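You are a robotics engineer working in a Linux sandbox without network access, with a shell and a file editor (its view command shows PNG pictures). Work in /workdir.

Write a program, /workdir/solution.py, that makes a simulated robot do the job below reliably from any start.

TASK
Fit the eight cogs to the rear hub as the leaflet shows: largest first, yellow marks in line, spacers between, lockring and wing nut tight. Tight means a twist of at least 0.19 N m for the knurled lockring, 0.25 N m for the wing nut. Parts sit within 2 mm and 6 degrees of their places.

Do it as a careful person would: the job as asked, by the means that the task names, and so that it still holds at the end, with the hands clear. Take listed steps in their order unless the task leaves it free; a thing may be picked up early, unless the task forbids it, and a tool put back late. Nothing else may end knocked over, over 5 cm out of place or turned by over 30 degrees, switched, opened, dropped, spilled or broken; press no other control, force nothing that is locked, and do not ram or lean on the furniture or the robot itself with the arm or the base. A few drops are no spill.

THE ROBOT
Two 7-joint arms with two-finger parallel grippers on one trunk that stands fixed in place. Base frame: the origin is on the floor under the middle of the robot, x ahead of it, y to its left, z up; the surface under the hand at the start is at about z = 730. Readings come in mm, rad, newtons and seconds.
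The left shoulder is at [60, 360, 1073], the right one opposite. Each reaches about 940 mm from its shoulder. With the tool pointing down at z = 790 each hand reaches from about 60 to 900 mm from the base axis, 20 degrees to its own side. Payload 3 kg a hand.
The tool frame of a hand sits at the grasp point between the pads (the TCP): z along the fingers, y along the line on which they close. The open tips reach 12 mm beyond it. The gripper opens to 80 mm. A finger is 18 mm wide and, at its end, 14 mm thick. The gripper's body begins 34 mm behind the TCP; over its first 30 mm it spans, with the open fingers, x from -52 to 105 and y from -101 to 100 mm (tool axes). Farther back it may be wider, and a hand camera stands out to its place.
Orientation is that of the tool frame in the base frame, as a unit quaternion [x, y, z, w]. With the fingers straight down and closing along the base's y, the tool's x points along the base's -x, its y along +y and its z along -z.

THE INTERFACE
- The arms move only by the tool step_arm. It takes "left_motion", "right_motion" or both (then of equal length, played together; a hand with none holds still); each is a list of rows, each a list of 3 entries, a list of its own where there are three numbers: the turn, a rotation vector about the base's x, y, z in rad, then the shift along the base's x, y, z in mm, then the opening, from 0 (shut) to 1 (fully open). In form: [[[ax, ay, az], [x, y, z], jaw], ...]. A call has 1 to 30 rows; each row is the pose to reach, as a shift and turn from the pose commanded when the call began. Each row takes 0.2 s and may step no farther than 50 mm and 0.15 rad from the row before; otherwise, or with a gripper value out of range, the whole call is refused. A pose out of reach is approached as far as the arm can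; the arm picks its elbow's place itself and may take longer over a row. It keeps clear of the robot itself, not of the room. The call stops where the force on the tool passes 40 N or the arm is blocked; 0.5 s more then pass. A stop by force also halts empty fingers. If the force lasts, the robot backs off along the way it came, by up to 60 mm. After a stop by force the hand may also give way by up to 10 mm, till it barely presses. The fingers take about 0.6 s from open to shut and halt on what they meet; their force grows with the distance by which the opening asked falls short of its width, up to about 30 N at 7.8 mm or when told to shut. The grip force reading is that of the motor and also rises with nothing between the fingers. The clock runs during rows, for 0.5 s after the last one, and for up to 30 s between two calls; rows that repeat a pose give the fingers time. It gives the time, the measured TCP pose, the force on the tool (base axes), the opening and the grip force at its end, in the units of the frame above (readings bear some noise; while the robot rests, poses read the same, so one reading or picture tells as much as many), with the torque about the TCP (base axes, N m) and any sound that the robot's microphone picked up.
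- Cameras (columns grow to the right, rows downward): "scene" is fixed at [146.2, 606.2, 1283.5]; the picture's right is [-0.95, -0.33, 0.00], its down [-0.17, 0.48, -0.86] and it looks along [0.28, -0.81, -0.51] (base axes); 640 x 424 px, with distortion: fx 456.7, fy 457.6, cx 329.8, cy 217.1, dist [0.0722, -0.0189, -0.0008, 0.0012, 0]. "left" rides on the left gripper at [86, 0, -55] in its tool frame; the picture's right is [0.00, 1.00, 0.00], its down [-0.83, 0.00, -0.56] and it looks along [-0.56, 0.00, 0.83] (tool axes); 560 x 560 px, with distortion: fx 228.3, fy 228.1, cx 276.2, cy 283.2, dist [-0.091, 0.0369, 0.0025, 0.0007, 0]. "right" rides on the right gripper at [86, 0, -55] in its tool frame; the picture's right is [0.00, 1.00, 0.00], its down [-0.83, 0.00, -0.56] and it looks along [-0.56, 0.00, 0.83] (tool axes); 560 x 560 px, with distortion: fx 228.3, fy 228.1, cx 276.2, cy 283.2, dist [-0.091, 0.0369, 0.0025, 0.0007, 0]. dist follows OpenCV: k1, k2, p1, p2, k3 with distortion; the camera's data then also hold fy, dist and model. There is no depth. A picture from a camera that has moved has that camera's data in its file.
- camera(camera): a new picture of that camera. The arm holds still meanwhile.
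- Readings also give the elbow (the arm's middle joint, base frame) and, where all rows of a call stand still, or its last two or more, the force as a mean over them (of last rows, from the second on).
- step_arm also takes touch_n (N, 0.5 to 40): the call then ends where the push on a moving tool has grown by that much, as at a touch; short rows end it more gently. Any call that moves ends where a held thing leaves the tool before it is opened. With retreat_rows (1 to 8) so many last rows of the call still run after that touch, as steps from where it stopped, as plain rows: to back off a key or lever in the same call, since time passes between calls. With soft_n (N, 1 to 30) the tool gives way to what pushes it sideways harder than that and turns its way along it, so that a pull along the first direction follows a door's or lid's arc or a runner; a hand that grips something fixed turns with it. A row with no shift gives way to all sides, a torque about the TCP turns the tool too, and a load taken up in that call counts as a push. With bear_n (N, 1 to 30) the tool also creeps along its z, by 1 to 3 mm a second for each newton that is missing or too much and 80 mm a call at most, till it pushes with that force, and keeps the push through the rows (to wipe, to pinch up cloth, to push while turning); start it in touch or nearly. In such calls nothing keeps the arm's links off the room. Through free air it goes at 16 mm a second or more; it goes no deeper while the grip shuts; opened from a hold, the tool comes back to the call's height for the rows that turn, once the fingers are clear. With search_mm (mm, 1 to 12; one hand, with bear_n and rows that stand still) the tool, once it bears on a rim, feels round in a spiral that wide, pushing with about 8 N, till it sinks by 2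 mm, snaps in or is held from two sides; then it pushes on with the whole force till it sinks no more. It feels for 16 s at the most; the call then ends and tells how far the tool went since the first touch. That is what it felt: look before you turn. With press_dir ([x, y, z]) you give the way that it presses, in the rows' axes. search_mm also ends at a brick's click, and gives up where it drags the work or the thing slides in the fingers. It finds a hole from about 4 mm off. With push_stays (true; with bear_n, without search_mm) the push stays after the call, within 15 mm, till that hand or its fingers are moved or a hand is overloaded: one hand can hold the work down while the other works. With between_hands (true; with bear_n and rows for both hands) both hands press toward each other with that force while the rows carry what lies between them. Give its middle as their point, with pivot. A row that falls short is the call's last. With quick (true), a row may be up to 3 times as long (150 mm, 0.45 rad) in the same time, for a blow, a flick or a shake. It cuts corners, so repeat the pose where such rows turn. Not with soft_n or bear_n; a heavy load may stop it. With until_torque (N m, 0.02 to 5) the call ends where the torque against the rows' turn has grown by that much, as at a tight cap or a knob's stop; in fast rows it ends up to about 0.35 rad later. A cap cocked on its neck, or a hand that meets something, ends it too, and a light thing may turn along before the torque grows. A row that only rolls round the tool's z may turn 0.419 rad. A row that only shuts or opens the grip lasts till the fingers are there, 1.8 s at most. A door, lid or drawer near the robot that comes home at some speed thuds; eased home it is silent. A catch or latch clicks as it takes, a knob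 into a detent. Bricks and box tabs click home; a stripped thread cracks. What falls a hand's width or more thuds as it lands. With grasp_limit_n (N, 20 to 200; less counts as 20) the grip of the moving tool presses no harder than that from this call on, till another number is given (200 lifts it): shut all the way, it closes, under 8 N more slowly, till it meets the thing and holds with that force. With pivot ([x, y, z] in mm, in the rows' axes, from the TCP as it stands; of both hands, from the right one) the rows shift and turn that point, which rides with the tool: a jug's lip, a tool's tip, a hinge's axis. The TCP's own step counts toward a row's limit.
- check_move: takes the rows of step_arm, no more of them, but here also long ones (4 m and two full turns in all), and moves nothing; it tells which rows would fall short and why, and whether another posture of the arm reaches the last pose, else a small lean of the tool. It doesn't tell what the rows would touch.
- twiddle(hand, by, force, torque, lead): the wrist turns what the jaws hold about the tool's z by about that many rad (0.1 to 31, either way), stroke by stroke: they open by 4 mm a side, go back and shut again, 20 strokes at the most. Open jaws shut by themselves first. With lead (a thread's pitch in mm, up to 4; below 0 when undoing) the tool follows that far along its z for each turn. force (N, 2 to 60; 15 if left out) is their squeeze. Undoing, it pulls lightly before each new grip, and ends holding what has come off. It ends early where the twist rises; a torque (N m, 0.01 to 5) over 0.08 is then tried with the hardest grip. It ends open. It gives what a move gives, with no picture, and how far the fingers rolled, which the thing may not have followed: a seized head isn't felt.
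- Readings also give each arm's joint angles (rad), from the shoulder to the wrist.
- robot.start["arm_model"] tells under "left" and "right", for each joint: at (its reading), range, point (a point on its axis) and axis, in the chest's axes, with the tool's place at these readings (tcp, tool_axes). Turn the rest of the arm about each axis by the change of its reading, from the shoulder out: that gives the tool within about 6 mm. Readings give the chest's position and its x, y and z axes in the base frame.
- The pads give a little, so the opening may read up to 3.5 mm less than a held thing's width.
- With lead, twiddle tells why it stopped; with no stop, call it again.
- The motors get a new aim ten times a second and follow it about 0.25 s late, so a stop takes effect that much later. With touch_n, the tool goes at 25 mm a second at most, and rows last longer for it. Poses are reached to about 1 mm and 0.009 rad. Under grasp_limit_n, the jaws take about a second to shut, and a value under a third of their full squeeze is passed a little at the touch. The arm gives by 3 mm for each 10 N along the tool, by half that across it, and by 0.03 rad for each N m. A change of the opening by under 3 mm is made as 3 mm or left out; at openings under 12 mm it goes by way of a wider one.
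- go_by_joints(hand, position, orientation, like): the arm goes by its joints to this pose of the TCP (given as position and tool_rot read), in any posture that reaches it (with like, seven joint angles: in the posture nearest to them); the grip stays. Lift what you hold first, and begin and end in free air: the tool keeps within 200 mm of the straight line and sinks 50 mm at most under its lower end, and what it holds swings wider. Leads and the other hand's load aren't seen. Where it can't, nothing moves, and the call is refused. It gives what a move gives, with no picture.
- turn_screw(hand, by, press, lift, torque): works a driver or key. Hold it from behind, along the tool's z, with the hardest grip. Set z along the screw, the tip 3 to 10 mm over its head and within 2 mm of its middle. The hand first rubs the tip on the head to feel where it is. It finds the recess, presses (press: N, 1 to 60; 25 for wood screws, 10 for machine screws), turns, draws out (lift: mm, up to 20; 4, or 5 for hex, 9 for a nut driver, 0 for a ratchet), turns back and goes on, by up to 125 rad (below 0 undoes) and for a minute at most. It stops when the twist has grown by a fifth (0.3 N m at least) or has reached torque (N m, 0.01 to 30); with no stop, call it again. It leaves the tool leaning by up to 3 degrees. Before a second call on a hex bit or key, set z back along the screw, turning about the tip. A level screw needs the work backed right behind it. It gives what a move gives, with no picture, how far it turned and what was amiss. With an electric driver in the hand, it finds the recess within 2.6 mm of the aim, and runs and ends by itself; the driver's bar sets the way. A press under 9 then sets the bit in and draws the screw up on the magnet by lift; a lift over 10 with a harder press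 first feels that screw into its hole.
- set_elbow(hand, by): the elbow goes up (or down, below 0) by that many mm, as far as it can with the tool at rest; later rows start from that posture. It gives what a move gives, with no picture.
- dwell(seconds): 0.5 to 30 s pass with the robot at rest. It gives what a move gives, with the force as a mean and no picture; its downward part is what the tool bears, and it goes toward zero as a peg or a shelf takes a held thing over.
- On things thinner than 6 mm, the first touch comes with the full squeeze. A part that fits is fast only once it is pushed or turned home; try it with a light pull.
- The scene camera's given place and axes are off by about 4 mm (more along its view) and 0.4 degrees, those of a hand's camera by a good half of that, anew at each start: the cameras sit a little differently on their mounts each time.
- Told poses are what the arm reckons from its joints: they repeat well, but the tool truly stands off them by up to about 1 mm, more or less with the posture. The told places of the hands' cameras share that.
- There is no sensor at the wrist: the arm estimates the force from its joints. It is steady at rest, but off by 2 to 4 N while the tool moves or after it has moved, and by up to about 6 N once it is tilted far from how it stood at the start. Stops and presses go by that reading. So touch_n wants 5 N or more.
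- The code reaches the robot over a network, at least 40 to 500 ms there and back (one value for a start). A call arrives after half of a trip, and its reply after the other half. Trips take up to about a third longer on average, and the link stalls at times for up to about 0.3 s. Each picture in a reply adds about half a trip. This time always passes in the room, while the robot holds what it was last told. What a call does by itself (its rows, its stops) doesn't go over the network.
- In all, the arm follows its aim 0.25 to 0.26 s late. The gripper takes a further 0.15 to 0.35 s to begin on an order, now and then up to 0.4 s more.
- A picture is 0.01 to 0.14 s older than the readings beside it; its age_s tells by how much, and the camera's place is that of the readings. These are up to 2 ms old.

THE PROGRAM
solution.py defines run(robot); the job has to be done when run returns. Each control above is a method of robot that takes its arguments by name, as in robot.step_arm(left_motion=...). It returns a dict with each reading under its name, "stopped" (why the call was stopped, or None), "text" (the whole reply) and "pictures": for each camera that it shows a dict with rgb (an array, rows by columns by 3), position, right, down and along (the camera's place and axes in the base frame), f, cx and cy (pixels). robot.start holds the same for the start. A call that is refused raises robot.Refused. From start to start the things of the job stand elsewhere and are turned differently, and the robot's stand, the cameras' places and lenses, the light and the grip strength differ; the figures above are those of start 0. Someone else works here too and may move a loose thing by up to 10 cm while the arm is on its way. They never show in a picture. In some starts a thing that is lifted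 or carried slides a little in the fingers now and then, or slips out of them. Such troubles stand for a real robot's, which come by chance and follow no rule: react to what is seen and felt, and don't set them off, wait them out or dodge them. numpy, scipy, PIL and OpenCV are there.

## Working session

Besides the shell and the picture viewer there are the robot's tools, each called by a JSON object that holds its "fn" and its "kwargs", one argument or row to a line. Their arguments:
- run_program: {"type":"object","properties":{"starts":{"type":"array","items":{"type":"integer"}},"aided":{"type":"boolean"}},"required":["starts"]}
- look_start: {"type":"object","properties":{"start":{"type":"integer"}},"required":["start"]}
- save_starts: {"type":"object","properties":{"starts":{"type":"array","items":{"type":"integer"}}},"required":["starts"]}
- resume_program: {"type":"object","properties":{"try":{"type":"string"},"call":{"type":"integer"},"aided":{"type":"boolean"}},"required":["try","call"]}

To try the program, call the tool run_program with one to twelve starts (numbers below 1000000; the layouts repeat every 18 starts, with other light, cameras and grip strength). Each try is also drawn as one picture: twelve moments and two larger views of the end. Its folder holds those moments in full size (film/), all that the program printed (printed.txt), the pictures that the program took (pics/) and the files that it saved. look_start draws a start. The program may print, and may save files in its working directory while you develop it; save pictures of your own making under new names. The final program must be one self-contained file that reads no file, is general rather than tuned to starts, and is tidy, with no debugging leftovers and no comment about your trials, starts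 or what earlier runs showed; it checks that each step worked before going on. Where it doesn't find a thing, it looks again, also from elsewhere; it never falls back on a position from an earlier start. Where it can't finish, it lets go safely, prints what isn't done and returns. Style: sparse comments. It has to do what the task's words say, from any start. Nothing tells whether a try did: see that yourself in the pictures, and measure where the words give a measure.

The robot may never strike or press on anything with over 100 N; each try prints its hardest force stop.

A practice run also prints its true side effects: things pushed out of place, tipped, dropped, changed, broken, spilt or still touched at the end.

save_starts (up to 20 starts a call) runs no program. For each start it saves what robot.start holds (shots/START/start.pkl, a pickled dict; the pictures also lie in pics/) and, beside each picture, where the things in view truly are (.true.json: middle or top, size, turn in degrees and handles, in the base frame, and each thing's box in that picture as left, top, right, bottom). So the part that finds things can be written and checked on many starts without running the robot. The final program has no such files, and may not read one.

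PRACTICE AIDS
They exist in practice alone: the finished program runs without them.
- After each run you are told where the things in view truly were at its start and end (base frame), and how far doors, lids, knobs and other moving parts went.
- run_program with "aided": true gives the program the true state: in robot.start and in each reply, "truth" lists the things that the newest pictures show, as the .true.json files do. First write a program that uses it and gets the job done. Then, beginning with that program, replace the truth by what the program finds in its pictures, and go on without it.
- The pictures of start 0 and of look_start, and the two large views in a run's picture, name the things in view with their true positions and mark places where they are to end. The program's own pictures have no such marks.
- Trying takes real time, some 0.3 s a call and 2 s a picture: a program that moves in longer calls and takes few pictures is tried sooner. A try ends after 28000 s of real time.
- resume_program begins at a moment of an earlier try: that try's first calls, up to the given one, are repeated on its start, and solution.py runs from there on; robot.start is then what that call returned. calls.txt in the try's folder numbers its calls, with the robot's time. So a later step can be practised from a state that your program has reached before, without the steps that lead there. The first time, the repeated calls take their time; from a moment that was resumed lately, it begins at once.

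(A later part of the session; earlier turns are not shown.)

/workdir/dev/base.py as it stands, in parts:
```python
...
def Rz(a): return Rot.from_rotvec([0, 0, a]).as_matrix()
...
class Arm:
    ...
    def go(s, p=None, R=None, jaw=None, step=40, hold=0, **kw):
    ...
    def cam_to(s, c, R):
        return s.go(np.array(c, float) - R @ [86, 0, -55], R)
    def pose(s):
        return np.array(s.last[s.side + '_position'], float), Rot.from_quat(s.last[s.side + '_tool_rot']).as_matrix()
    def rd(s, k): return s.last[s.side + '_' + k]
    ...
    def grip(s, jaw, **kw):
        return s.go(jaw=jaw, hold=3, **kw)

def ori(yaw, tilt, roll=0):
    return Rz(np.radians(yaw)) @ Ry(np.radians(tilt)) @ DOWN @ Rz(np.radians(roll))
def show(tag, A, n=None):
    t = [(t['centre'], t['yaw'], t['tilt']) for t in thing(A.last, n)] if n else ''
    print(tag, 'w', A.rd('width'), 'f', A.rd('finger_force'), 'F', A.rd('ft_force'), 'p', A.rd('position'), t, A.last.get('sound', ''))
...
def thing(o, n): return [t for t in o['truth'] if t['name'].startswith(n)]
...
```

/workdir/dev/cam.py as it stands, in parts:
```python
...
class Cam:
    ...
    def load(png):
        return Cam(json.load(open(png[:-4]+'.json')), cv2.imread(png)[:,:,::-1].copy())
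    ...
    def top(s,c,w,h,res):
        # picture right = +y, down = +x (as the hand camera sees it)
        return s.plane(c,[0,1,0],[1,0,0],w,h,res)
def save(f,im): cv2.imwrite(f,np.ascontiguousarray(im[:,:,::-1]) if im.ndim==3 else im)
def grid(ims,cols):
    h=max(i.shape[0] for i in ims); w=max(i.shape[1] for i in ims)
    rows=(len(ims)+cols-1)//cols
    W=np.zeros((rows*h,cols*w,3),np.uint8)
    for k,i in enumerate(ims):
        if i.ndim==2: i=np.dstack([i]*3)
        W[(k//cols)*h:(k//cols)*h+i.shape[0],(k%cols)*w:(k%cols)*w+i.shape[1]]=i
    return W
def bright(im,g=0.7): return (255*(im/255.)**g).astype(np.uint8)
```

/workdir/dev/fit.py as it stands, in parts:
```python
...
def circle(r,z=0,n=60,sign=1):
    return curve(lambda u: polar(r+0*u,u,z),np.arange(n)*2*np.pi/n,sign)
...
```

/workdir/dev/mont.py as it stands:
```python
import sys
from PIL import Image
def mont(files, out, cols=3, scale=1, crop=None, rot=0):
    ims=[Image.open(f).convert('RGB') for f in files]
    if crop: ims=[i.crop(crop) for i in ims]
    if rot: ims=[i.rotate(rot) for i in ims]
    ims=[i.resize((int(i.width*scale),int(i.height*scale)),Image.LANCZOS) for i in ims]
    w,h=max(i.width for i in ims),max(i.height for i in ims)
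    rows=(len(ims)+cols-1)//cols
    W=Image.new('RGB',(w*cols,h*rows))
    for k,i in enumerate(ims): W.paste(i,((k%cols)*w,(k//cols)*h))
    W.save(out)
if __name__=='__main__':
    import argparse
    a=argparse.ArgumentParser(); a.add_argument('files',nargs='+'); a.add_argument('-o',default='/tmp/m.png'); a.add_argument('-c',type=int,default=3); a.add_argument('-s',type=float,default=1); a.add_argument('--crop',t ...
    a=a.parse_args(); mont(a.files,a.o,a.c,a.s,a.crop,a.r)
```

View /tmp/m.png

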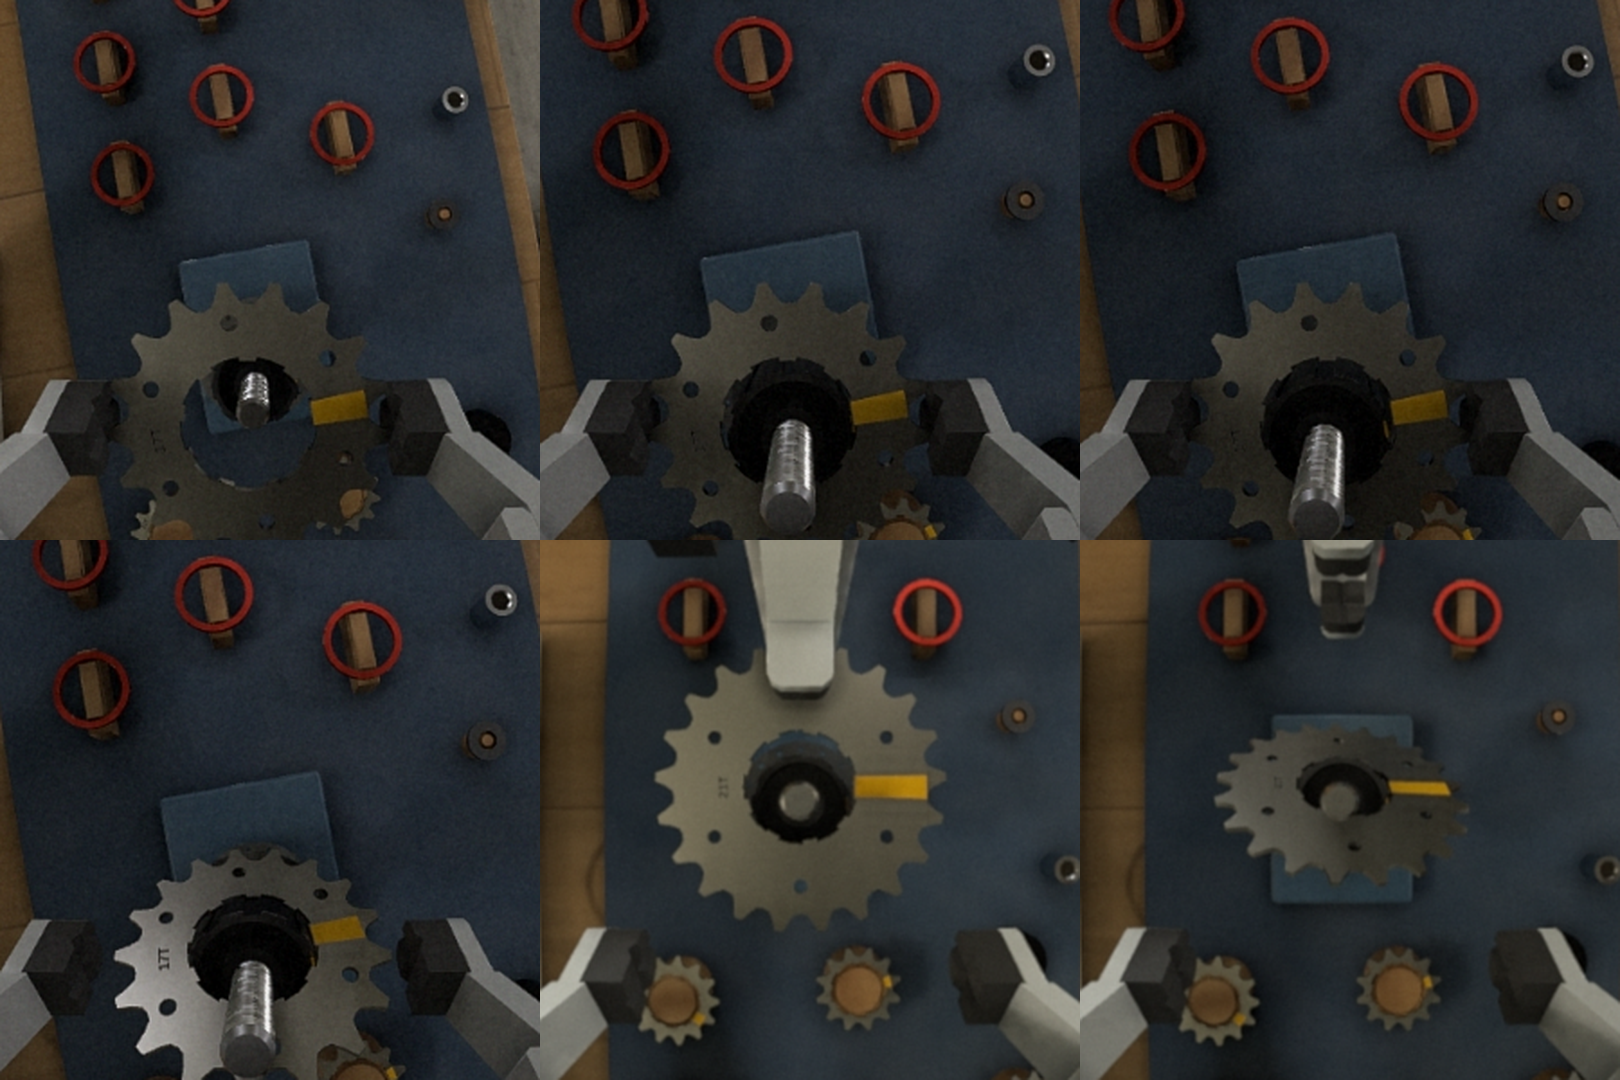

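```bash
cd /workdir; cat > /tmp/z.py <<'E'
import sys; sys.path.insert(0,'dev')
from cam import *
fs=['runs/009_start0/pics/033_left.png','runs/009_start0/pics/035_left.png','runs/009_start0/pics/041_left.png','runs/009_start9/pics/081_left.png','runs/009_start9/pics/086_left.png','runs/009_start9/pics/015_left.png']
ims=[]
for f in fs:
    c=Cam.load(f); H=[480,-170 if 'start0' in f else -70,870]
    im=bright(c.top(H,64,64,0.12),0.45)
    for r in (8,16,17): cv2.circle(im,(266,266),int(r/0.12),(0,255,0),1)
    ims.append(im); print(c.p)
save('/tmp/m.png',grid(ims,3))
c=Cam.load('runs/009_start0/pics/042_right.png'); print(c.p)
save('/tmp/n.png',cv2.resize(bright(c.rgb,0.6),None,fx=2,fy=2,interpolation=cv2.INTER_CUBIC))
E
python3 /tmp/z.py
```

```text
[ 479.6 -160.5 1008.8]
[ 479.6 -160.6 1009. ]
[ 479.5 -160.7 1009. ]
[ 471.4 -108.2  973. ]
[ 473.5 -107.8  972.7]
[ 472.9 -108.1 1026.1]
[ 393.  -303.2  870.2]
```

View /tmp/m.png

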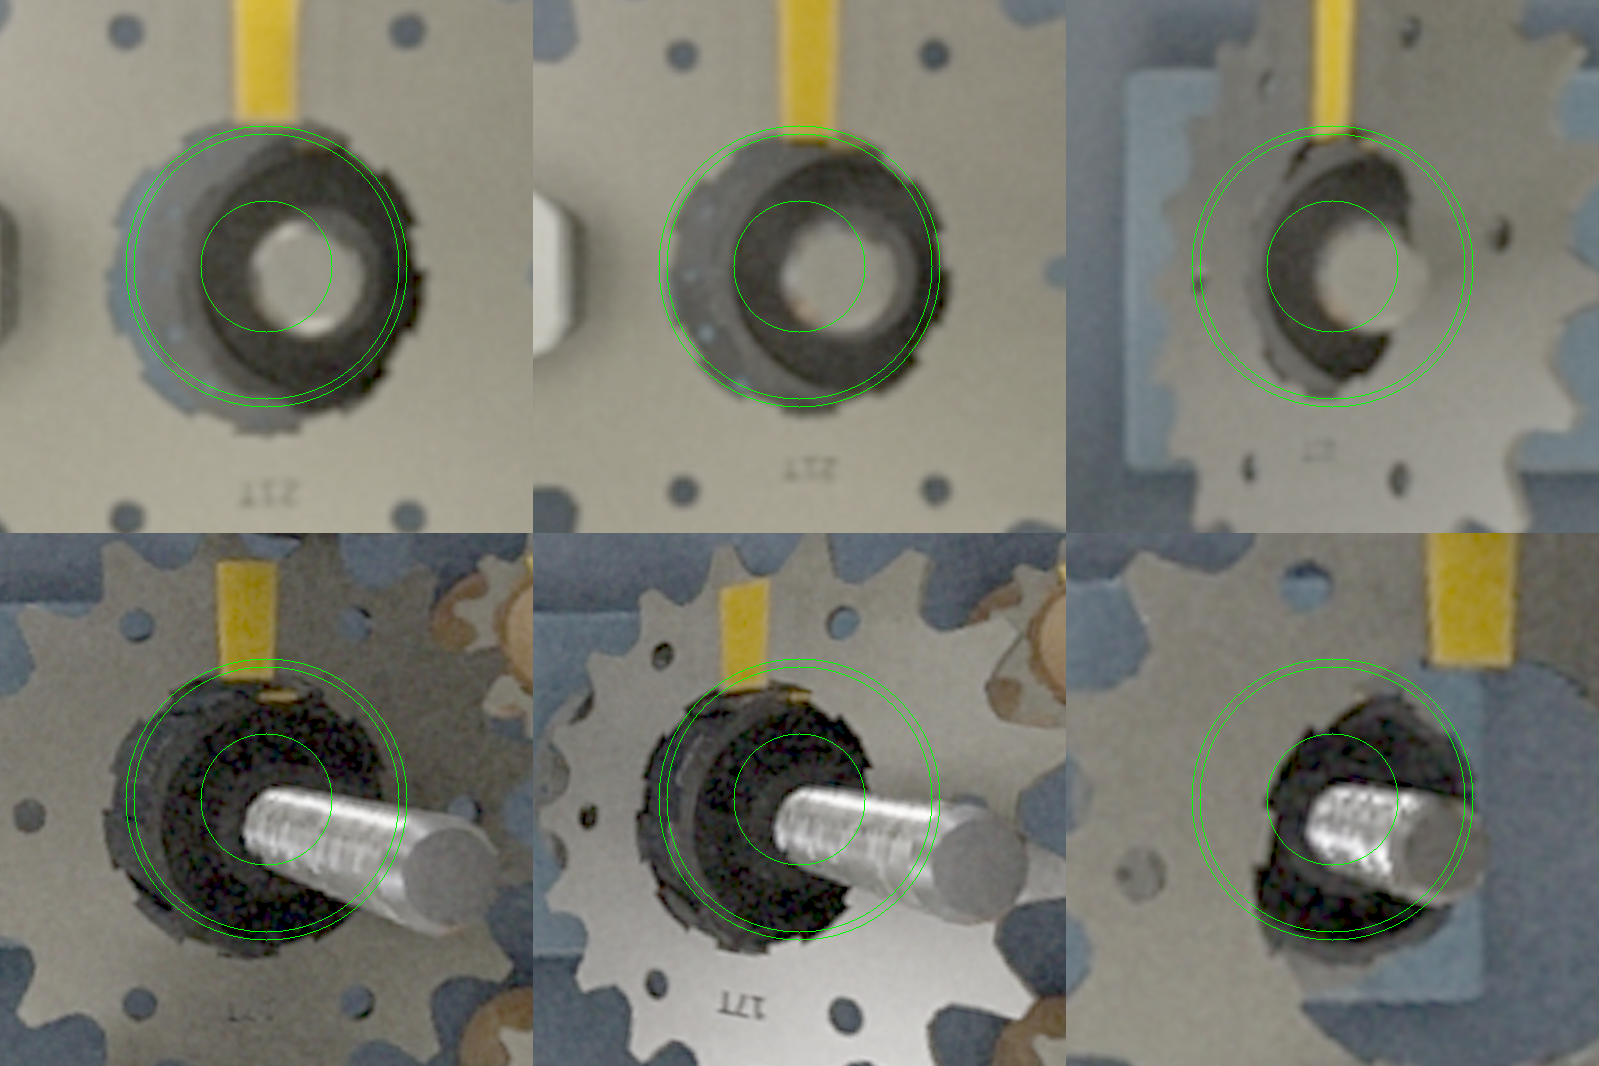

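View /tmp/n.png

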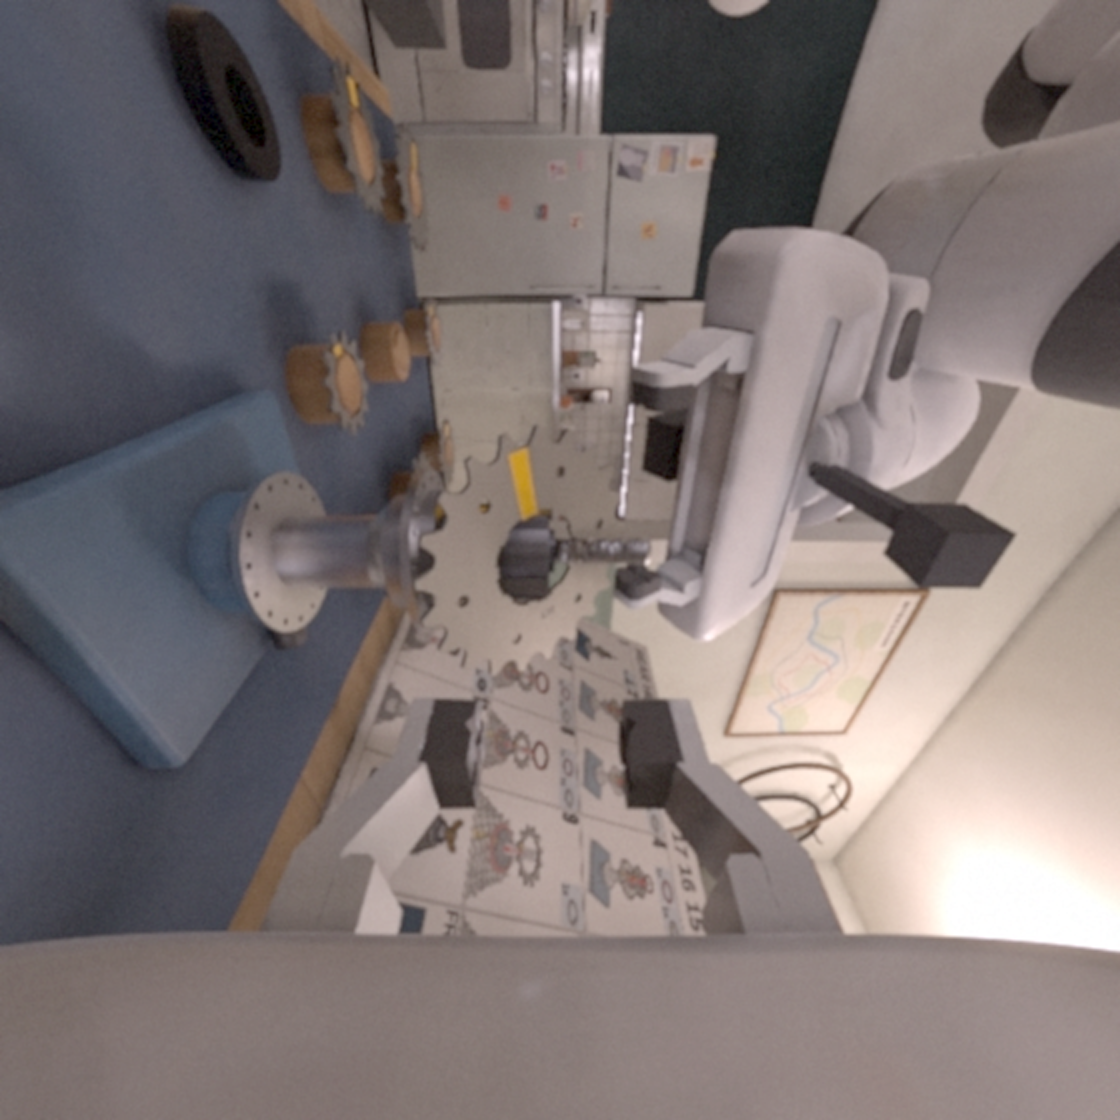

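```bash
cd /workdir; cat dev/base.py > solution.py; cat >> solution.py <<'E'

def run(robot):
    np.set_printoptions(suppress=True)
    L, R = Arm(robot, 'left'), Arm(robot, 'right')
    c = np.array(thing(robot.start, 'twenty')[0]['centre'])
    H = c + [35, -215, -762]
    R.go([400, -450, 1050])
    c = np.array(thing(robot.start, 'seventeen')[0]['centre'])
    Q = ori(110, 34)
    p = c - Q @ [-3, 0, 7]
    L.go(p + [0, 0, 200], Q, jaw=1)
    L.go(p + [0, 0, 25]); robot.camera(camera='left')
    L.go(p, step=5, touch_n=8); show('down', L, 'seventeen')
    L.grip(0, grasp_limit_n=20); show('grip', L, 'seventeen')
    L.grip(0, grasp_limit_n=200); show('grip', L, 'seventeen')
    L.go(p + [0, 0, 20], step=5); robot.camera(camera='left')
    L.go([p[0], p[1], 935])
    def at(dx, dy, z, a=0):
        Q = ori(80 + a, 34); return H + [dx, dy, z] - Q @ [-3, 0, 7], Q
    L.go(*at(0, 0, 925)); robot.camera(camera='left')
    L.go(*at(0, 0, 873), step=10, touch_n=8); robot.camera(camera='left')
    for d in [(0, 0, 0), (0.7, 0, 0), (-0.7, 0, 0), (0, 0.7, 0), (0, -0.7, 0), (0, 0, 2), (0, 0, -2), (1.4, 0, 0), (-1.4, 0, 0), (0, 1.4, 0), (0, -1.4, 0), (0, 0, 4), (0, 0, -4), (0, 0, 7), (0, 0, -7), (2.2, 0, 0), (-2.2, 0, 0), (0, -2.2, 0), (0, 2.2, 0)]:
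        L.go(*at(d[0], d[1], 872, d[2]))
        e0 = L.pose()[0] - at(0, 0, 0, d[2])[0]; f0 = np.array(L.rd('ft_force'))
        o = L.go(*at(d[0], d[1], 862, d[2]), step=1, touch_n=5)
        print(d, e0.round(1), (L.pose()[0] - at(0, 0, 0, d[2])[0]).round(1), (L.rd('ft_force') - f0).round(1), L.rd('width'), [(t['centre'], t['yaw'], t['tilt']) for t in thing(o, 'seventeen')], o.get('sound'))
        L.go(*at(d[0], d[1], 872, d[2]), step=2)
    robot.camera(camera='left')
    L.go(*at(0, -0.5, 872)); L.go(*at(0, -0.5, 850), step=1, touch_n=6); show('deep', L, 'seventeen')
    robot.camera(camera='left')
    L.grip(1); show('open', L, 'seventeen')
    robot.camera(camera='left')
E
```

```text
(no output)
```

{"fn": "run_program", "kwargs": {
  "starts": [9],
  "aided": true
}}

```text
start 9: the program ran to its end; ended at 110 s after 77 calls; force stops 0; side effects: none; picture: runs/010_start9/film.png
truly, at the start (base frame, mm): twenty-one tooth cog middle [445.0, 150.0, 762.0], turned -80.0 degrees; cog spacer middle [550.0, -190.0, 756.0], turned -90.0 degrees; nineteen tooth cog middle [340.0, 245.0, 762.0], turned -115.0 degrees; cog spacer middle [550.0, -270.0, 756.0], turned -90.0 degrees; seventeen tooth cog middle [560.0, 150.0, 762.0], turned -60.0 degrees; cog spacer middle [550.0, -350.0, 756.0], turned -90.0 degrees; sixteen tooth cog middle [560.0, 255.0, 762.0], turned -105.0 degrees; cog spacer middle [475.0, -230.0, 756.0], turned -90.0 degrees; fifteen tooth cog middle [332.0, 135.0, 762.0], turned -90.0 degrees; cog spacer middle [475.0, -310.0, 756.0], turned -90.0 degrees; fourteen tooth cog middle [445.0, 260.0, 762.0], turned -70.0 degrees; cog spacer middle [475.0, -390.0, 756.0], turned -90.0 degrees; thirteen tooth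 cog middle [560.0, 55.0, 762.0], turned -125.0 degrees; cog spacer middle [400.0, -190.0, 756.0], turned -90.0 degrees; twelve tooth cog middle [445.0, 47.0, 762.0], turned -75.0 degrees; axle sleeve middle [318.0, -201.0, 748.0], turned 1.0 degrees
truly, at the end (base frame, mm): twenty-one tooth cog middle [445.0, 150.0, 762.0], turned -80.0 degrees; cog spacer middle [550.0, -190.0, 756.0], turned -90.0 degrees; nineteen tooth cog middle [340.0, 245.0, 762.0], turned -115.0 degrees; cog spacer middle [550.0, -270.0, 756.0], turned -90.0 degrees; seventeen tooth cog middle [480.0, -65.0, 835.0], turned -90.0 degrees; cog spacer middle [550.0, -350.0, 756.0], turned -90.0 degrees; sixteen tooth cog middle [560.0, 255.0, 762.0], turned -105.0 degrees; cog spacer middle [475.0, -230.0, 756.0], turned -90.0 degrees; fifteen tooth cog middle [332.0, 135.0, 762.0], turned -90.0 degrees; cog spacer middle [475.0, -310.0, 756.0], turned -90.0 degrees; fourteen tooth cog middle [445.0, 260.0, 762.0], turned -70.0 degrees; cog spacer middle [475.0, -390.0, 756.0], turned -90.0 degrees; thirteen tooth cog middle [560.0, 55.0, 762.0], turned -125.0 degrees; cog spacer middle [400.0, -190.0, 756.0], turned -90.0 degrees; twelve tooth cog middle [445.0, 47.0, 762.0], turned -75.0 degrees; axle sleeve middle [318.0, -201.0, 748.0], turned 1.0 degrees
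] [  1.4  -0.4 870.9] [ 0.2 -0.8  1. ] 70.5 [([481.0, -64.0, 871.0], -90.0, 2)] None
STOP stopped in row 4 (left hand): the force on the tool changed by as much as was asked; the c
(-1.4, 0, 0) [ -1.1   0.5 871.7] [ -1.    0.5 871.4] [-0.6  0.6  0.6] 70.5 [([479.0, -64.0, 872.0], -90.0, 2)] None
STOP stopped in row 4 (left hand): the force on the tool changed by as much as was asked; the c
(0, 1.4, 0) [ -0.5   1.  871.9] [ -0.4   0.4 870.7] [-0.3 -0.1  0.5] 70.5 [([480.0, -63.0, 871.0], -90.0, 2)] None
(0, -1.4, 0) [  0.2  -0.5 872.3] [ -0.2  -0.9 862.1] [-1.2  0.1  0.3] 70.5 [([480.0, -65.0, 862.0], -90.0, 2)] None
STOP stopped in row 4 (left hand): the force on the tool changed by as much as was asked; the c
(0, 0, 4) [ -0.2   0.5 872.1] [  0.3   0.5 870.7] [-0.2 -0.7  0.5] 70.5 [([480.0, -63.0, 871.0], -86.0, 2)] None
STOP stopped in row 5 (left hand): the force on the tool changed by as much as was asked; the c
(0, 0, -4) [ -1.   -0.3 872.1] [ -0.5  -0.2 870.2] [-0.5  0.1  0.2] 70.5 [([480.0, -64.0, 870.0], -94.0, 2)] None
STOP stopped in row 5 (left hand): the force on the tool changed by as much as was asked; the c
(0, 0, 7) [ -0.1   0.2 871.8] [  0.    0.2 871.2] [-0.4  0.6  0.6] 70.5 [([480.0, -64.0, 871.0], -83.0, 2)] None
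STOP stopped in row 3 (left hand): the force on the tool changed by as much as was asked; the c
(0, 0, -7) [ -0.2  -0.3 871.5] [ -0.2   0.4 870.6] [-0.1  0.3  0.2] 70.5 [([480.0, -64.0, 871.0], -96.0, 2)] None
STOP stopped in row 4 (left hand): the force on the tool changed by as much as was asked; the c
(2.2, 0, 0) [  2.3  -0.1 872.7] [  2.7  -0.5 871.4] [1.6 0.6 0.6] 70.5 [([483.0, -65.0, 871.0], -90.0, 2)] None
STOP stopped in row 4 (left hand): the force on the tool changed by as much as was asked; the c
(-2.2, 0, 0) [ -2.3   0.2 872.4] [ -2.1   0.3 871.5] [0.6 0.4 0.8] 70.5 [([478.0, -64.0, 871.0], -90.0, 2)] None
STOP stopped in row 2 (left hand): the force on the tool changed by as much as was asked; the c
(0, -2.2, 0) [ -0.3  -2.5 872. ] [ -0.5  -2.4 871.3] [-0.1 -0.2  0.3] 70.5 [([480.0, -67.0, 872.0], -90.0, 2)] None
STOP stopped in row 5 (left hand): the force on the tool changed by as much as was asked; the c
(0, 2.2, 0) [ -0.5   2.2 871.9] [ -0.1   1.9 870.8] [-0.3  0.1 -0.1] 70.5 [([480.0, -62.0, 871.0], -90.0, 2)] None
deep w 70.5 f 23.2 F [-2.1, 1.6, -0.5] p [480.4, -64.3, 857.2] [([480.0, -65.0, 850.0], -90.0, 2)] 
open w 80.0 f 0.0 F [-1.9, 1.6, 0.3] p [480.6, -64.1, 857.2] [([480.0, -65.0, 835.0], -90.0, 0)]
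```

```bash
cd /workdir; grep -v STOP runs/010_start9/printed.txt
```

```text
down w 80.0 f 0.1 F [-0.1, 2.1, 1.1] p [559.9, 150.5, 769.7] [([560.0, 150.0, 762.0], -60.0, 0)] 
grip w 70.5 f 18.0 F [0.4, 2.5, 1.3] p [559.9, 150.7, 769.3] [([560.0, 150.0, 762.0], -60.0, 0)] 
grip w 70.5 f 22.6 F [0.3, 2.3, 1.4] p [559.9, 150.7, 769.3] [([560.0, 150.0, 762.0], -60.0, 0)] 
(0, 0, 0) [  0.4  -0.5 872.6] [  0.1  -0.7 862.3] [ 1.   1.1 -1.5] 70.5 [([480.0, -65.0, 862.0], -90.0, 0)] None
(0.7, 0, 0) [  1.   -0.4 871.7] [  1.2  -0.4 871.2] [0.3 0.6 0.7] 70.5 [([481.0, -64.0, 871.0], -90.0, 0)] None
(-0.7, 0, 0) [ -0.9   0.1 871.7] [ -0.8   0.1 870.9] [-0.6 -0.3  1. ] 70.5 [([479.0, -64.0, 871.0], -90.0, 1)] None
(0, 0.7, 0) [ -0.    1.2 871.7] [  0.3   1.1 871. ] [ 0.1 -0.5  0.3] 70.5 [([480.0, -63.0, 871.0], -90.0, 1)] None
(0, -0.7, 0) [ -0.3  -1.  872. ] [ -0.3  -1.  862. ] [ 0.2  0.7 -0.7] 70.5 [([480.0, -65.0, 862.0], -90.0, 0)] None
(0, 0, 2) [ -0.6  -0.5 871.8] [ -0.1  -0.7 870.2] [ 0.4 -0.1 -0.1] 70.5 [([480.0, -65.0, 870.0], -88.0, 2)] None
(0, 0, -2) [ -0.6   0.8 871.7] [ -0.3   0.8 871. ] [ 1.4 -0.3  0.3] 70.5 [([480.0, -63.0, 871.0], -92.0, 2)] None
(1.4, 0, 0) [  1.   -0.4 872. ] [  1.4  -0.4 870.9] [ 0.2 -0.8  1. ] 70.5 [([481.0, -64.0, 871.0], -90.0, 2)] None
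(-1.4, 0, 0) [ -1.1   0.5 871.7] [ -1.    0.5 871.4] [-0.6  0.6  0.6] 70.5 [([479.0, -64.0, 872.0], -90.0, 2)] None
(0, 1.4, 0) [ -0.5   1.  871.9] [ -0.4   0.4 870.7] [-0.3 -0.1  0.5] 70.5 [([480.0, -63.0, 871.0], -90.0, 2)] None
(0, -1.4, 0) [  0.2  -0.5 872.3] [ -0.2  -0.9 862.1] [-1.2  0.1  0.3] 70.5 [([480.0, -65.0, 862.0], -90.0, 2)] None
(0, 0, 4) [ -0.2   0.5 872.1] [  0.3   0.5 870.7] [-0.2 -0.7  0.5] 70.5 [([480.0, -63.0, 871.0], -86.0, 2)] None
(0, 0, -4) [ -1.   -0.3 872.1] [ -0.5  -0.2 870.2] [-0.5  0.1  0.2] 70.5 [([480.0, -64.0, 870.0], -94.0, 2)] None
(0, 0, 7) [ -0.1   0.2 871.8] [  0.    0.2 871.2] [-0.4  0.6  0.6] 70.5 [([480.0, -64.0, 871.0], -83.0, 2)] None
(0, 0, -7) [ -0.2  -0.3 871.5] [ -0.2   0.4 870.6] [-0.1  0.3  0.2] 70.5 [([480.0, -64.0, 871.0], -96.0, 2)] None
(2.2, 0, 0) [  2.3  -0.1 872.7] [  2.7  -0.5 871.4] [1.6 0.6 0.6] 70.5 [([483.0, -65.0, 871.0], -90.0, 2)] None
(-2.2, 0, 0) [ -2.3   0.2 872.4] [ -2.1   0.3 871.5] [0.6 0.4 0.8] 70.5 [([478.0, -64.0, 871.0], -90.0, 2)] None
(0, -2.2, 0) [ -0.3  -2.5 872. ] [ -0.5  -2.4 871.3] [-0.1 -0.2  0.3] 70.5 [([480.0, -67.0, 872.0], -90.0, 2)] None
(0, 2.2, 0) [ -0.5   2.2 871.9] [ -0.1   1.9 870.8] [-0.3  0.1 -0.1] 70.5 [([480.0, -62.0, 871.0], -90.0, 2)] None
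deep w 70.5 f 23.2 F [-2.1, 1.6, -0.5] p [480.4, -64.3, 857.2] [([480.0, -65.0, 850.0], -90.0, 2)] 
open w 80.0 f 0.0 F [-1.9, 1.6, 0.3] p [480.6, -64.1, 857.2] [([480.0, -65.0, 835.0], -90.0, 0)] 
```

```bash
cd /workdir; cat dev/base.py > solution.py; cat >> solution.py <<'E'

def run(robot):
    np.set_printoptions(suppress=True)
    L, R = Arm(robot, 'left'), Arm(robot, 'right')
    c = np.array(thing(robot.start, 'twenty')[0]['centre'])
    H = c + [35, -215, -762]
    L.go([450, 350, 1050])
    def look(c, Q):
        R.cam_to(c, Q); o = robot.camera(camera='right')
        print(c, R.rd('joint angles'), [(t['name'], t['centre'], t['size'], t['yaw']) for t in o['truth'] if 'cog' not in t['name']])
    look(H + [-10, 0, 1040], ori(-90, 34))
    look(H + [0, 80, 1000], ori(-90, 10))
    look(H + [-140, 95, 1040], ori(-90, 34))
    look(H + [-140, 115, 870], ori(-90, 34))
    look(H + [-140, 95, 1040], ori(-90, 34))
    look(H + [-140, -50, 880], ori(-90, 34))
    look(H + [-155, -250, 880], ori(-90, 34))
    look(H + [-155, -180, 840], ori(-90, 0))
    look(H + [-70, -265, 840], ori(0, 0) @ Rz(np.pi) if 0 else ori(-60, 0))
    look(H + [0, -160, 900], ori(-90, 34))
E
```

```text
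(no output)
```

{"fn": "run_program", "kwargs": {
  "starts": [6],
  "aided": true
}}

```text
start 6: the program ran to its end; ended at 23 s after 21 calls; force stops 0; side effects: none; picture: runs/011_start6/film.png
truly, at the start (base frame, mm): twenty-one tooth cog middle [545.0, 100.0, 762.0], turned -80.0 degrees; cog spacer middle [650.0, -240.0, 756.0], turned -90.0 degrees; nineteen tooth cog middle [440.0, 195.0, 762.0], turned -115.0 degrees; cog spacer middle [650.0, -320.0, 756.0], turned -90.0 degrees; seventeen tooth cog middle [660.0, 100.0, 762.0], turned -60.0 degrees; cog spacer middle [650.0, -400.0, 756.0], turned -90.0 degrees; sixteen tooth cog middle [660.0, 205.0, 762.0], turned -105.0 degrees; cog spacer middle [575.0, -280.0, 756.0], turned -90.0 degrees; fifteen tooth cog middle [432.0, 85.0, 762.0], turned -90.0 degrees; cog spacer middle [575.0, -360.0, 756.0], turned -90.0 degrees; fourteen tooth cog middle [545.0, 210.0, 762.0], turned -70.0 degrees; cog spacer middle [575.0, -440.0, 756.0], turned -90.0 degrees; thirteen tooth cog middle [660.0, 5.0, 762.0], turned -125.0 degrees; cog spacer middle [500.0, -240.0, 756.0], turned -90.0 degrees; twelve tooth cog middle [545.0, -3.0, 762.0], turned -75.0 degrees; axle sleeve middle [695.0, -82.0, 748.0], turned -22.0 degrees
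truly, at the end (base frame, mm): twenty-one tooth cog middle [545.0, 100.0, 762.0], turned -80.0 degrees; cog spacer middle [650.0, -240.0, 756.0], turned -90.0 degrees; nineteen tooth cog middle [440.0, 195.0, 762.0], turned -115.0 degrees; cog spacer middle [650.0, -320.0, 756.0], turned -90.0 degrees; seventeen tooth cog middle [660.0, 100.0, 762.0], turned -60.0 degrees; cog spacer middle [650.0, -400.0, 756.0], turned -90.0 degrees; sixteen tooth cog middle [660.0, 205.0, 762.0], turned -105.0 degrees; cog spacer middle [575.0, -280.0, 756.0], turned -90.0 degrees; fifteen tooth cog middle [432.0, 85.0, 762.0], turned -90.0 degrees; cog spacer middle [575.0, -360.0, 756.0], turned -90.0 degrees; fourteen tooth cog middle [545.0, 210.0, 762.0], turned -70.0 degrees; cog spacer middle [575.0, -440.0, 756.0], turned -90.0 degrees; thirteen tooth cog middle [660.0, 5.0, 762.0], turned -125.0 degrees; cog spacer middle [500.0, -240.0, 756.0], turned -90.0 degrees; twelve tooth cog middle [545.0, -3.0, 762.0], turned -75.0 degrees; axle sleeve middle [695.0, -82.0, 748.0], turned -22.0 degrees
[ 570. -115. 1040.] [0.099, 0.155, 0.173, 2.274, 0.864, 0.744, 1.18] [('axle sleeve', [695.0, -82.0, 748.0], [18.0, 18.0, 18.0], -22.0)]
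[ 580.  -35. 1000.] [0.323, 0.241, 0.101, 2.164, 0.213, 0.675, 1.829] [('axle sleeve', [695.0, -82.0, 748.0], [18.0, 18.0, 18.0], -22.0)]
[ 440.  -20. 1040.] [0.321, -0.054, 0.29, 2.555, 1.114, 0.548, 1.234] [('axle sleeve', [695.0, -82.0, 748.0], [18.0, 18.0, 18.0], -22.0)]
[440.   0. 870.] [0.342, 0.48, 0.34, 2.34, 1.623, 0.318, 0.621] [('axle sleeve', [695.0, -82.0, 748.0], [18.0, 18.0, 18.0], -22.0)]
[ 440.  -20. 1040.] [0.314, -0.056, 0.297, 2.553, 1.103, 0.552, 1.244] [('axle sleeve', [695.0, -82.0, 748.0], [18.0, 18.0, 18.0], -22.0)]
[ 440. -165.  880.] [0.14, 0.307, 0.154, 2.573, 1.435, 0.529, 0.487] [('axle sleeve', [695.0, -82.0, 748.0], [18.0, 18.0, 18.0], -22.0)]
[ 425. -365.  880.] [-0.129, 0.286, -0.14, 2.597, 1.025, 0.733, 0.363] [('axle sleeve', [695.0, -82.0, 748.0], [18.0, 18.0, 18.0], -22.0)]
[ 425. -295.  840.] [0.375, 0.241, -0.309, 2.777, 0.525, 0.155, 1.129] [('axle sleeve', [695.0, -82.0, 748.0], [18.0, 18.0, 18.0], -22.0)]
[ 510. -380.  840.] [0.131, 0.45, -0.276, 2.354, 0.325, 0.375, 0.62] [('axle sleeve', [695.0, -82.0, 748.0], [18.0, 18.0, 18.0], -22.0)]
[ 580. -275.  900.] [-0.059, 0.457, 0.024, 2.215, 0.951, 0.742, 0.726] [('axle sleeve', [695.0, -82.0, 748.0], [18.0, 18.0, 18.0], -22.0)]
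```

```bash
cd /workdir; ls runs/011_start6/pics/*right.png; python3 dev/mont.py $(ls runs/011_start6/pics/*right.png | tail -n +2 | sed -n '1p;2p;4p;6p;7p;8p;9p;10p') -c 4 -s 1.3 --crop 130 130 430 430
```

```text
runs/011_start6/pics/000_right.png
runs/011_start6/pics/004_right.png
runs/011_start6/pics/006_right.png
runs/011_start6/pics/008_right.png
runs/011_start6/pics/010_right.png
runs/011_start6/pics/013_right.png
runs/011_start6/pics/015_right.png
runs/011_start6/pics/017_right.png
runs/011_start6/pics/020_right.png
runs/011_start6/pics/022_right.png
runs/011_start6/pics/024_right.png
```

View /tmp/m.png

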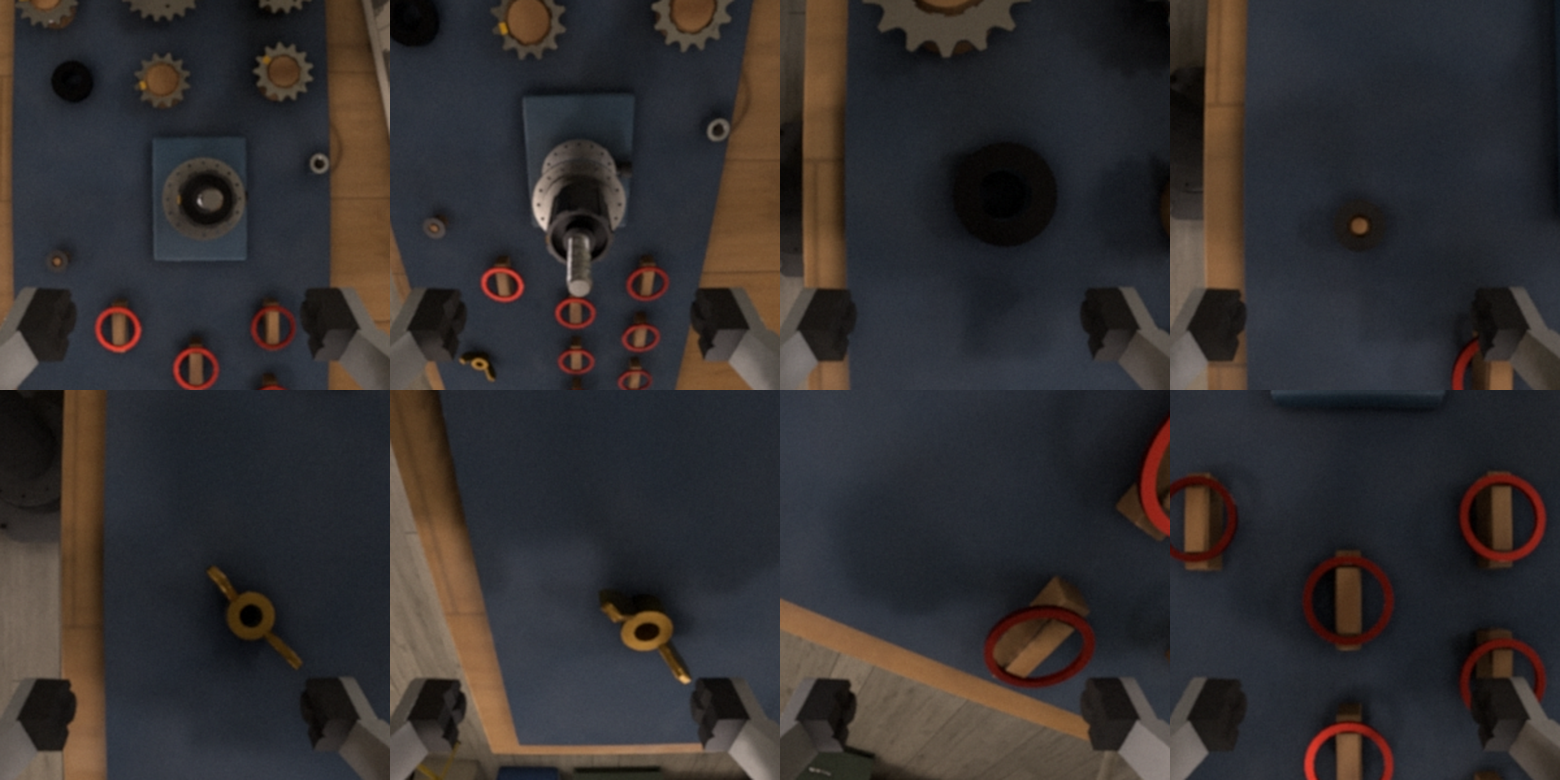

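```bash
cd /workdir; cat > /tmp/z.py <<'E'
import sys; sys.path.insert(0,'dev')
from cam import *
d='runs/011_start6/pics/'
ims=[]
for f,P in [('004',[580,-115,870]),('010',[440,0,749]),('015',[440,-175,753]),('017',[425,-380,750]),('020',[425,-380,750]),('024',[575,-280,758])]:
    c=Cam.load(d+f+'_right.png')
    im=bright(c.top(P,64,64,0.12),0.45)
    for k in range(-3,4):
        cv2.line(im,(266+int(k*10/0.12),0),(266+int(k*10/0.12),8),(0,255,0),1);cv2.line(im,(0,266+int(k*10/0.12)),(8,266+int(k*10/0.12)),(0,255,0),1)
    ims.append(im); print(c.p)
save('/tmp/m.png',grid(ims,3))
E
python3 /tmp/z.py; ls runs/00[2-8]_start0/pics | head -150 | tr '\n' ' '
```

```text
[ 569.2 -114.1 1038.5]
[439.2   1.5 868.1]
[ 438.9 -164.2  878.5]
[ 424.7 -363.3  878.5]
[ 424.8 -294.8  839.4]
[ 578.8 -274.5  898.9]
runs/002_start0/pics: 000_left.json 000_left.png 000_right.json 000_right.png 000_scene.json 000_scene.png 005_right.json 005_right.png 007_right.json 007_right.png 009_right.json 009_right.png 013_right.json 013_right.png 015_right.json 015_right.png 018_right.json 018_right.png 020_right.json 020_right.png 022_right.json 022_right.png 025_right.json 025_right.png 027_right.json 027_right.png  runs/003_start0/pics: 000_left.json 000_left.png 000_right.json 000_right.png 000_scene.json 000_scene.png 004_right.json 004_right.png  runs/004_start0/pics: 000_left.json 000_left.png 000_right.json 000_right.png 000_scene.json 000_scene.png 004_right.json 004_right.png 008_right.json 008_right.png 012_right.json 012_right.png 015_right.json 015_right.png 019_right.json 019_right.png 023_right.json 023_right.png 027_right.json 027_right.png 030_right.json 030_right.png 034_right.json 034_right.png 037_right.json 037_right.png 039_right.json 039_right.png 044_right.json 044_right.png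 047_right.json 047_right.png 049_right.json 049_right.png 054_right.json 054_right.png 056_right.json 056_right.png 059_right.json 059_right.png 064_right.json 064_right.png 066_right.json 066_right.png 068_right.json 068_right.png 073_right.json 073_right.png 076_right.json 076_right.png 078_right.json 078_right.png 082_right.json 082_right.png 085_right.json 085_right.png 087_right.json 087_right.png 094_left.json 094_left.png 096_left.json 096_left.png 101_left.json 101_left.png 103_left.json 103_left.png 108_left.json 108_left.png 110_left.json 110_left.png 117_left.json 117_left.png 119_left.json 119_left.png 121_left.json 121_left.png 122_right.json 122_right.png 123_scene.json 123_scene.png  runs/005_start0/pics: 000_left.json 000_left.png 000_right.json 000_right.png 000_scene.json 000_scene.png 036_left.json 036_left.png 075_left.json 075_left.png 117_right.json 117_right.png 140_right.json 140_right.png  runs/006_start0/pics: 000_left.json 000_left.png 000_right.json 000_right.png 000_scene.json 000_scene.png 049_left.json 049_left.png 052_left.json 052_left.png 054_left.json 054_left.png 057_left.json 
```

View /tmp/m.png

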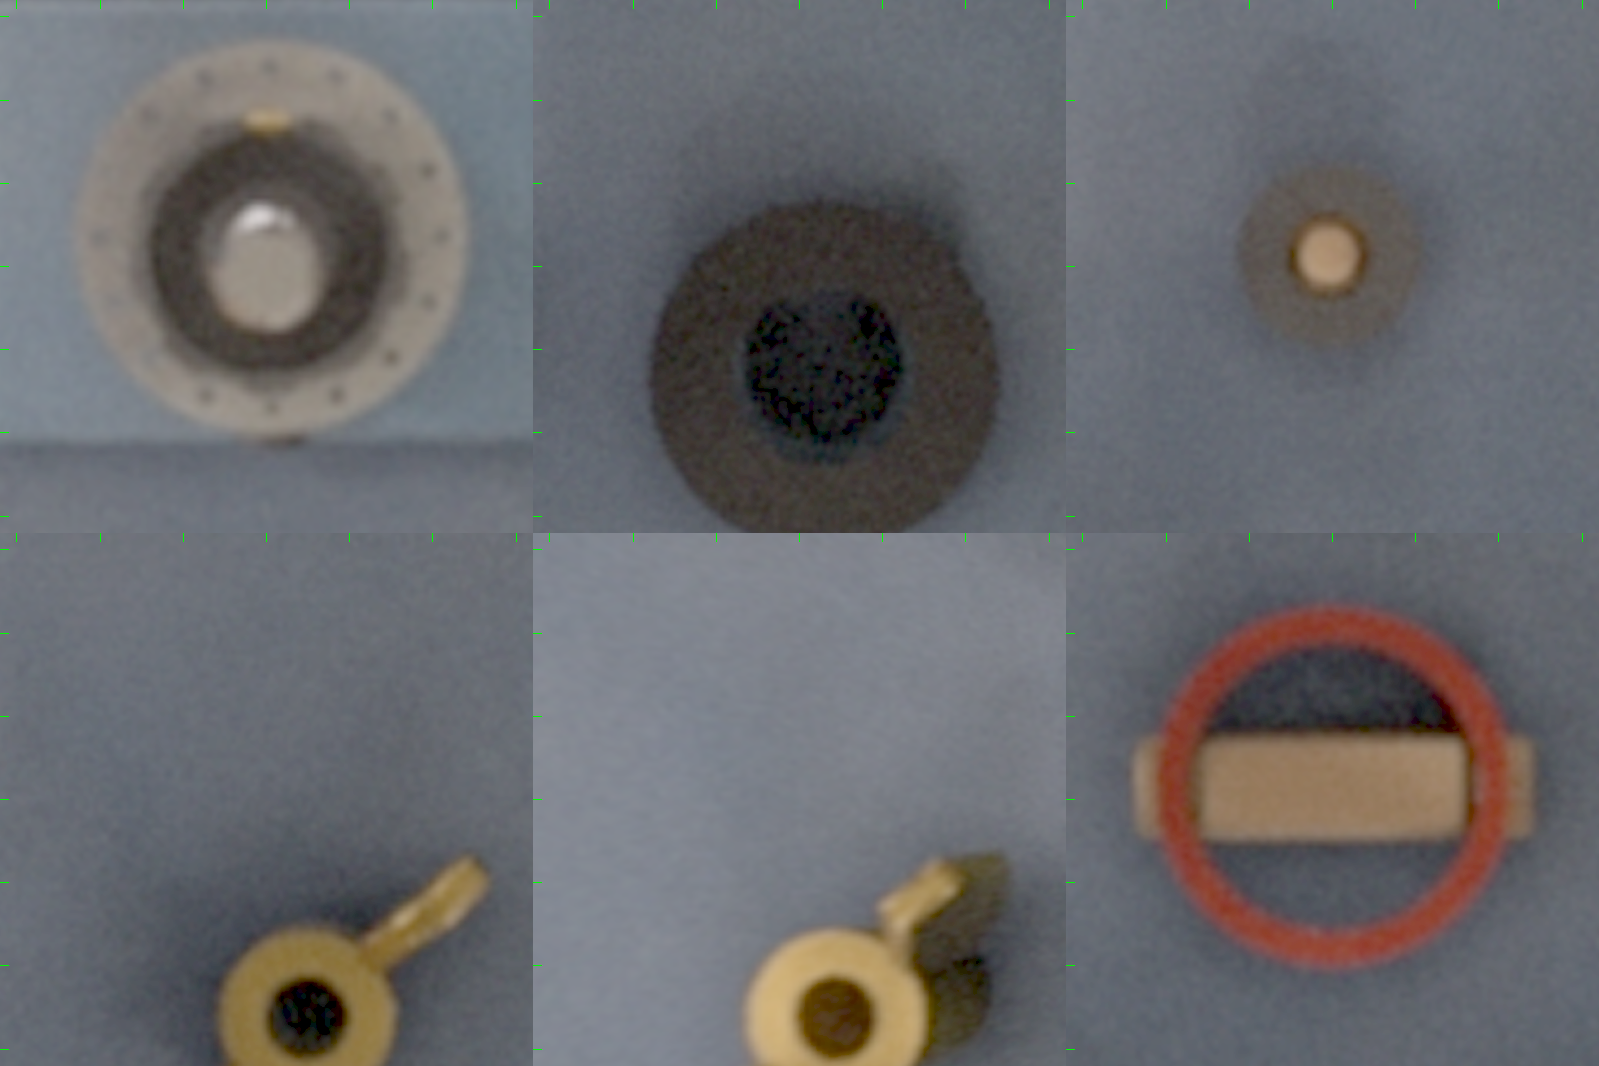

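```bash
cd /workdir; cat dev/base.py > solution.py; cat >> solution.py <<'E'

def run(robot):
    np.set_printoptions(suppress=True)
    L, R = Arm(robot, 'left'), Arm(robot, 'right')
    H = np.array([580., -115, 0])
    L.go([450, 350, 1050])
    def sync(o):
        R.last = o; R.p, R.R = R.pose(); R.jaw = min(1, R.rd('width') / 80)
        print(o['text'][:600].replace('\n', ' | '))
    def side():
        L.go(H + [0, 110, 900], ori(90, 70)); robot.camera(camera='left'); L.go(H + [0, 250, 950])
    def pick(c, z, Q, jaw, name=None):
        R.go([c[0], c[1], 950], Q, jaw=jaw); R.go([c[0], c[1], z + 25]); R.go([c[0], c[1], z], step=5, touch_n=8); show('down', R, name)
        R.grip(0, grasp_limit_n=20); R.grip(0, grasp_limit_n=200); show('grip', R, name)
        R.go([c[0], c[1], z + 20], step=5); R.go([c[0], c[1], 950]); robot.camera(camera='right')
    Q = ori(-30, 0)
    pick((454.8, 3.2), 753, Q, 0.75)
    R.go(H + [0, 0, 950]); R.go(H + [0, 0, 925]); R.go(H + [0, 0, 895], step=5, touch_n=6)
    R.go(H + [0, 0, 872], step=1, touch_n=5); show('ring down', R); print(R.rd('joint angles'))
    robot.camera(camera='right')
    sync(robot.twiddle(hand='right', by=3, lead=1, force=20, torque=0.3)); show('tw', R)
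    sync(robot.twiddle(hand='right', by=25, lead=1, force=20, torque=0.3)); show('tw', R)
    robot.camera(camera='right')
    R.go(H + [0, 0, 960], jaw=0.8)
    robot.camera(camera='right')
    pick((695, -82), 760, ori(0, 0), 0.5, 'axle sl')
    R.go(H + [0, 0, 950]); R.go(H + [0, 0, 935]); R.go(H + [0, 0, 875], step=2, touch_n=5); show('sleeve down', R, 'axle sl')
    robot.camera(camera='right')
    R.grip(0.4); show('open', R, 'axle sl'); R.go(H + [0, 0, 960])
    robot.camera(camera='right')
    pick((440, -175), 760, ori(-30, 0), 0.5, 'axle w')
    R.go(H + [0, 0, 950]); R.go(H + [0, 0, 920]); R.go(H + [0, 0, 885], step=1, touch_n=5); show('washer down', R, 'axle w')
    robot.camera(camera='right')
    R.grip(0.45); show('open', R, 'axle w'); R.go(H + [0, 0, 960])
    robot.camera(camera='right')
    pick((452.8, -374.8), 753, ori(131.4 - 180, 0), 0.5)
    R.go(H + [0, 0, 950]); R.go(H + [0, 0, 925]); R.go(H + [0, 0, 900], step=1, touch_n=5); show('nut down', R)
    robot.camera(camera='right')
    sync(robot.twiddle(hand='right', by=3, lead=1, force=20, torque=0.35)); show('tw', R)
    robot.camera(camera='right')
    sync(robot.twiddle(hand='right', by=25, lead=1, force=20, torque=0.35)); show('tw', R)
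    robot.camera(camera='right')
    R.go(H + [0, 0, 960], jaw=0.6); R.go(H + [0, -250, 1000])
    side()
E
```

```text
(no output)
```

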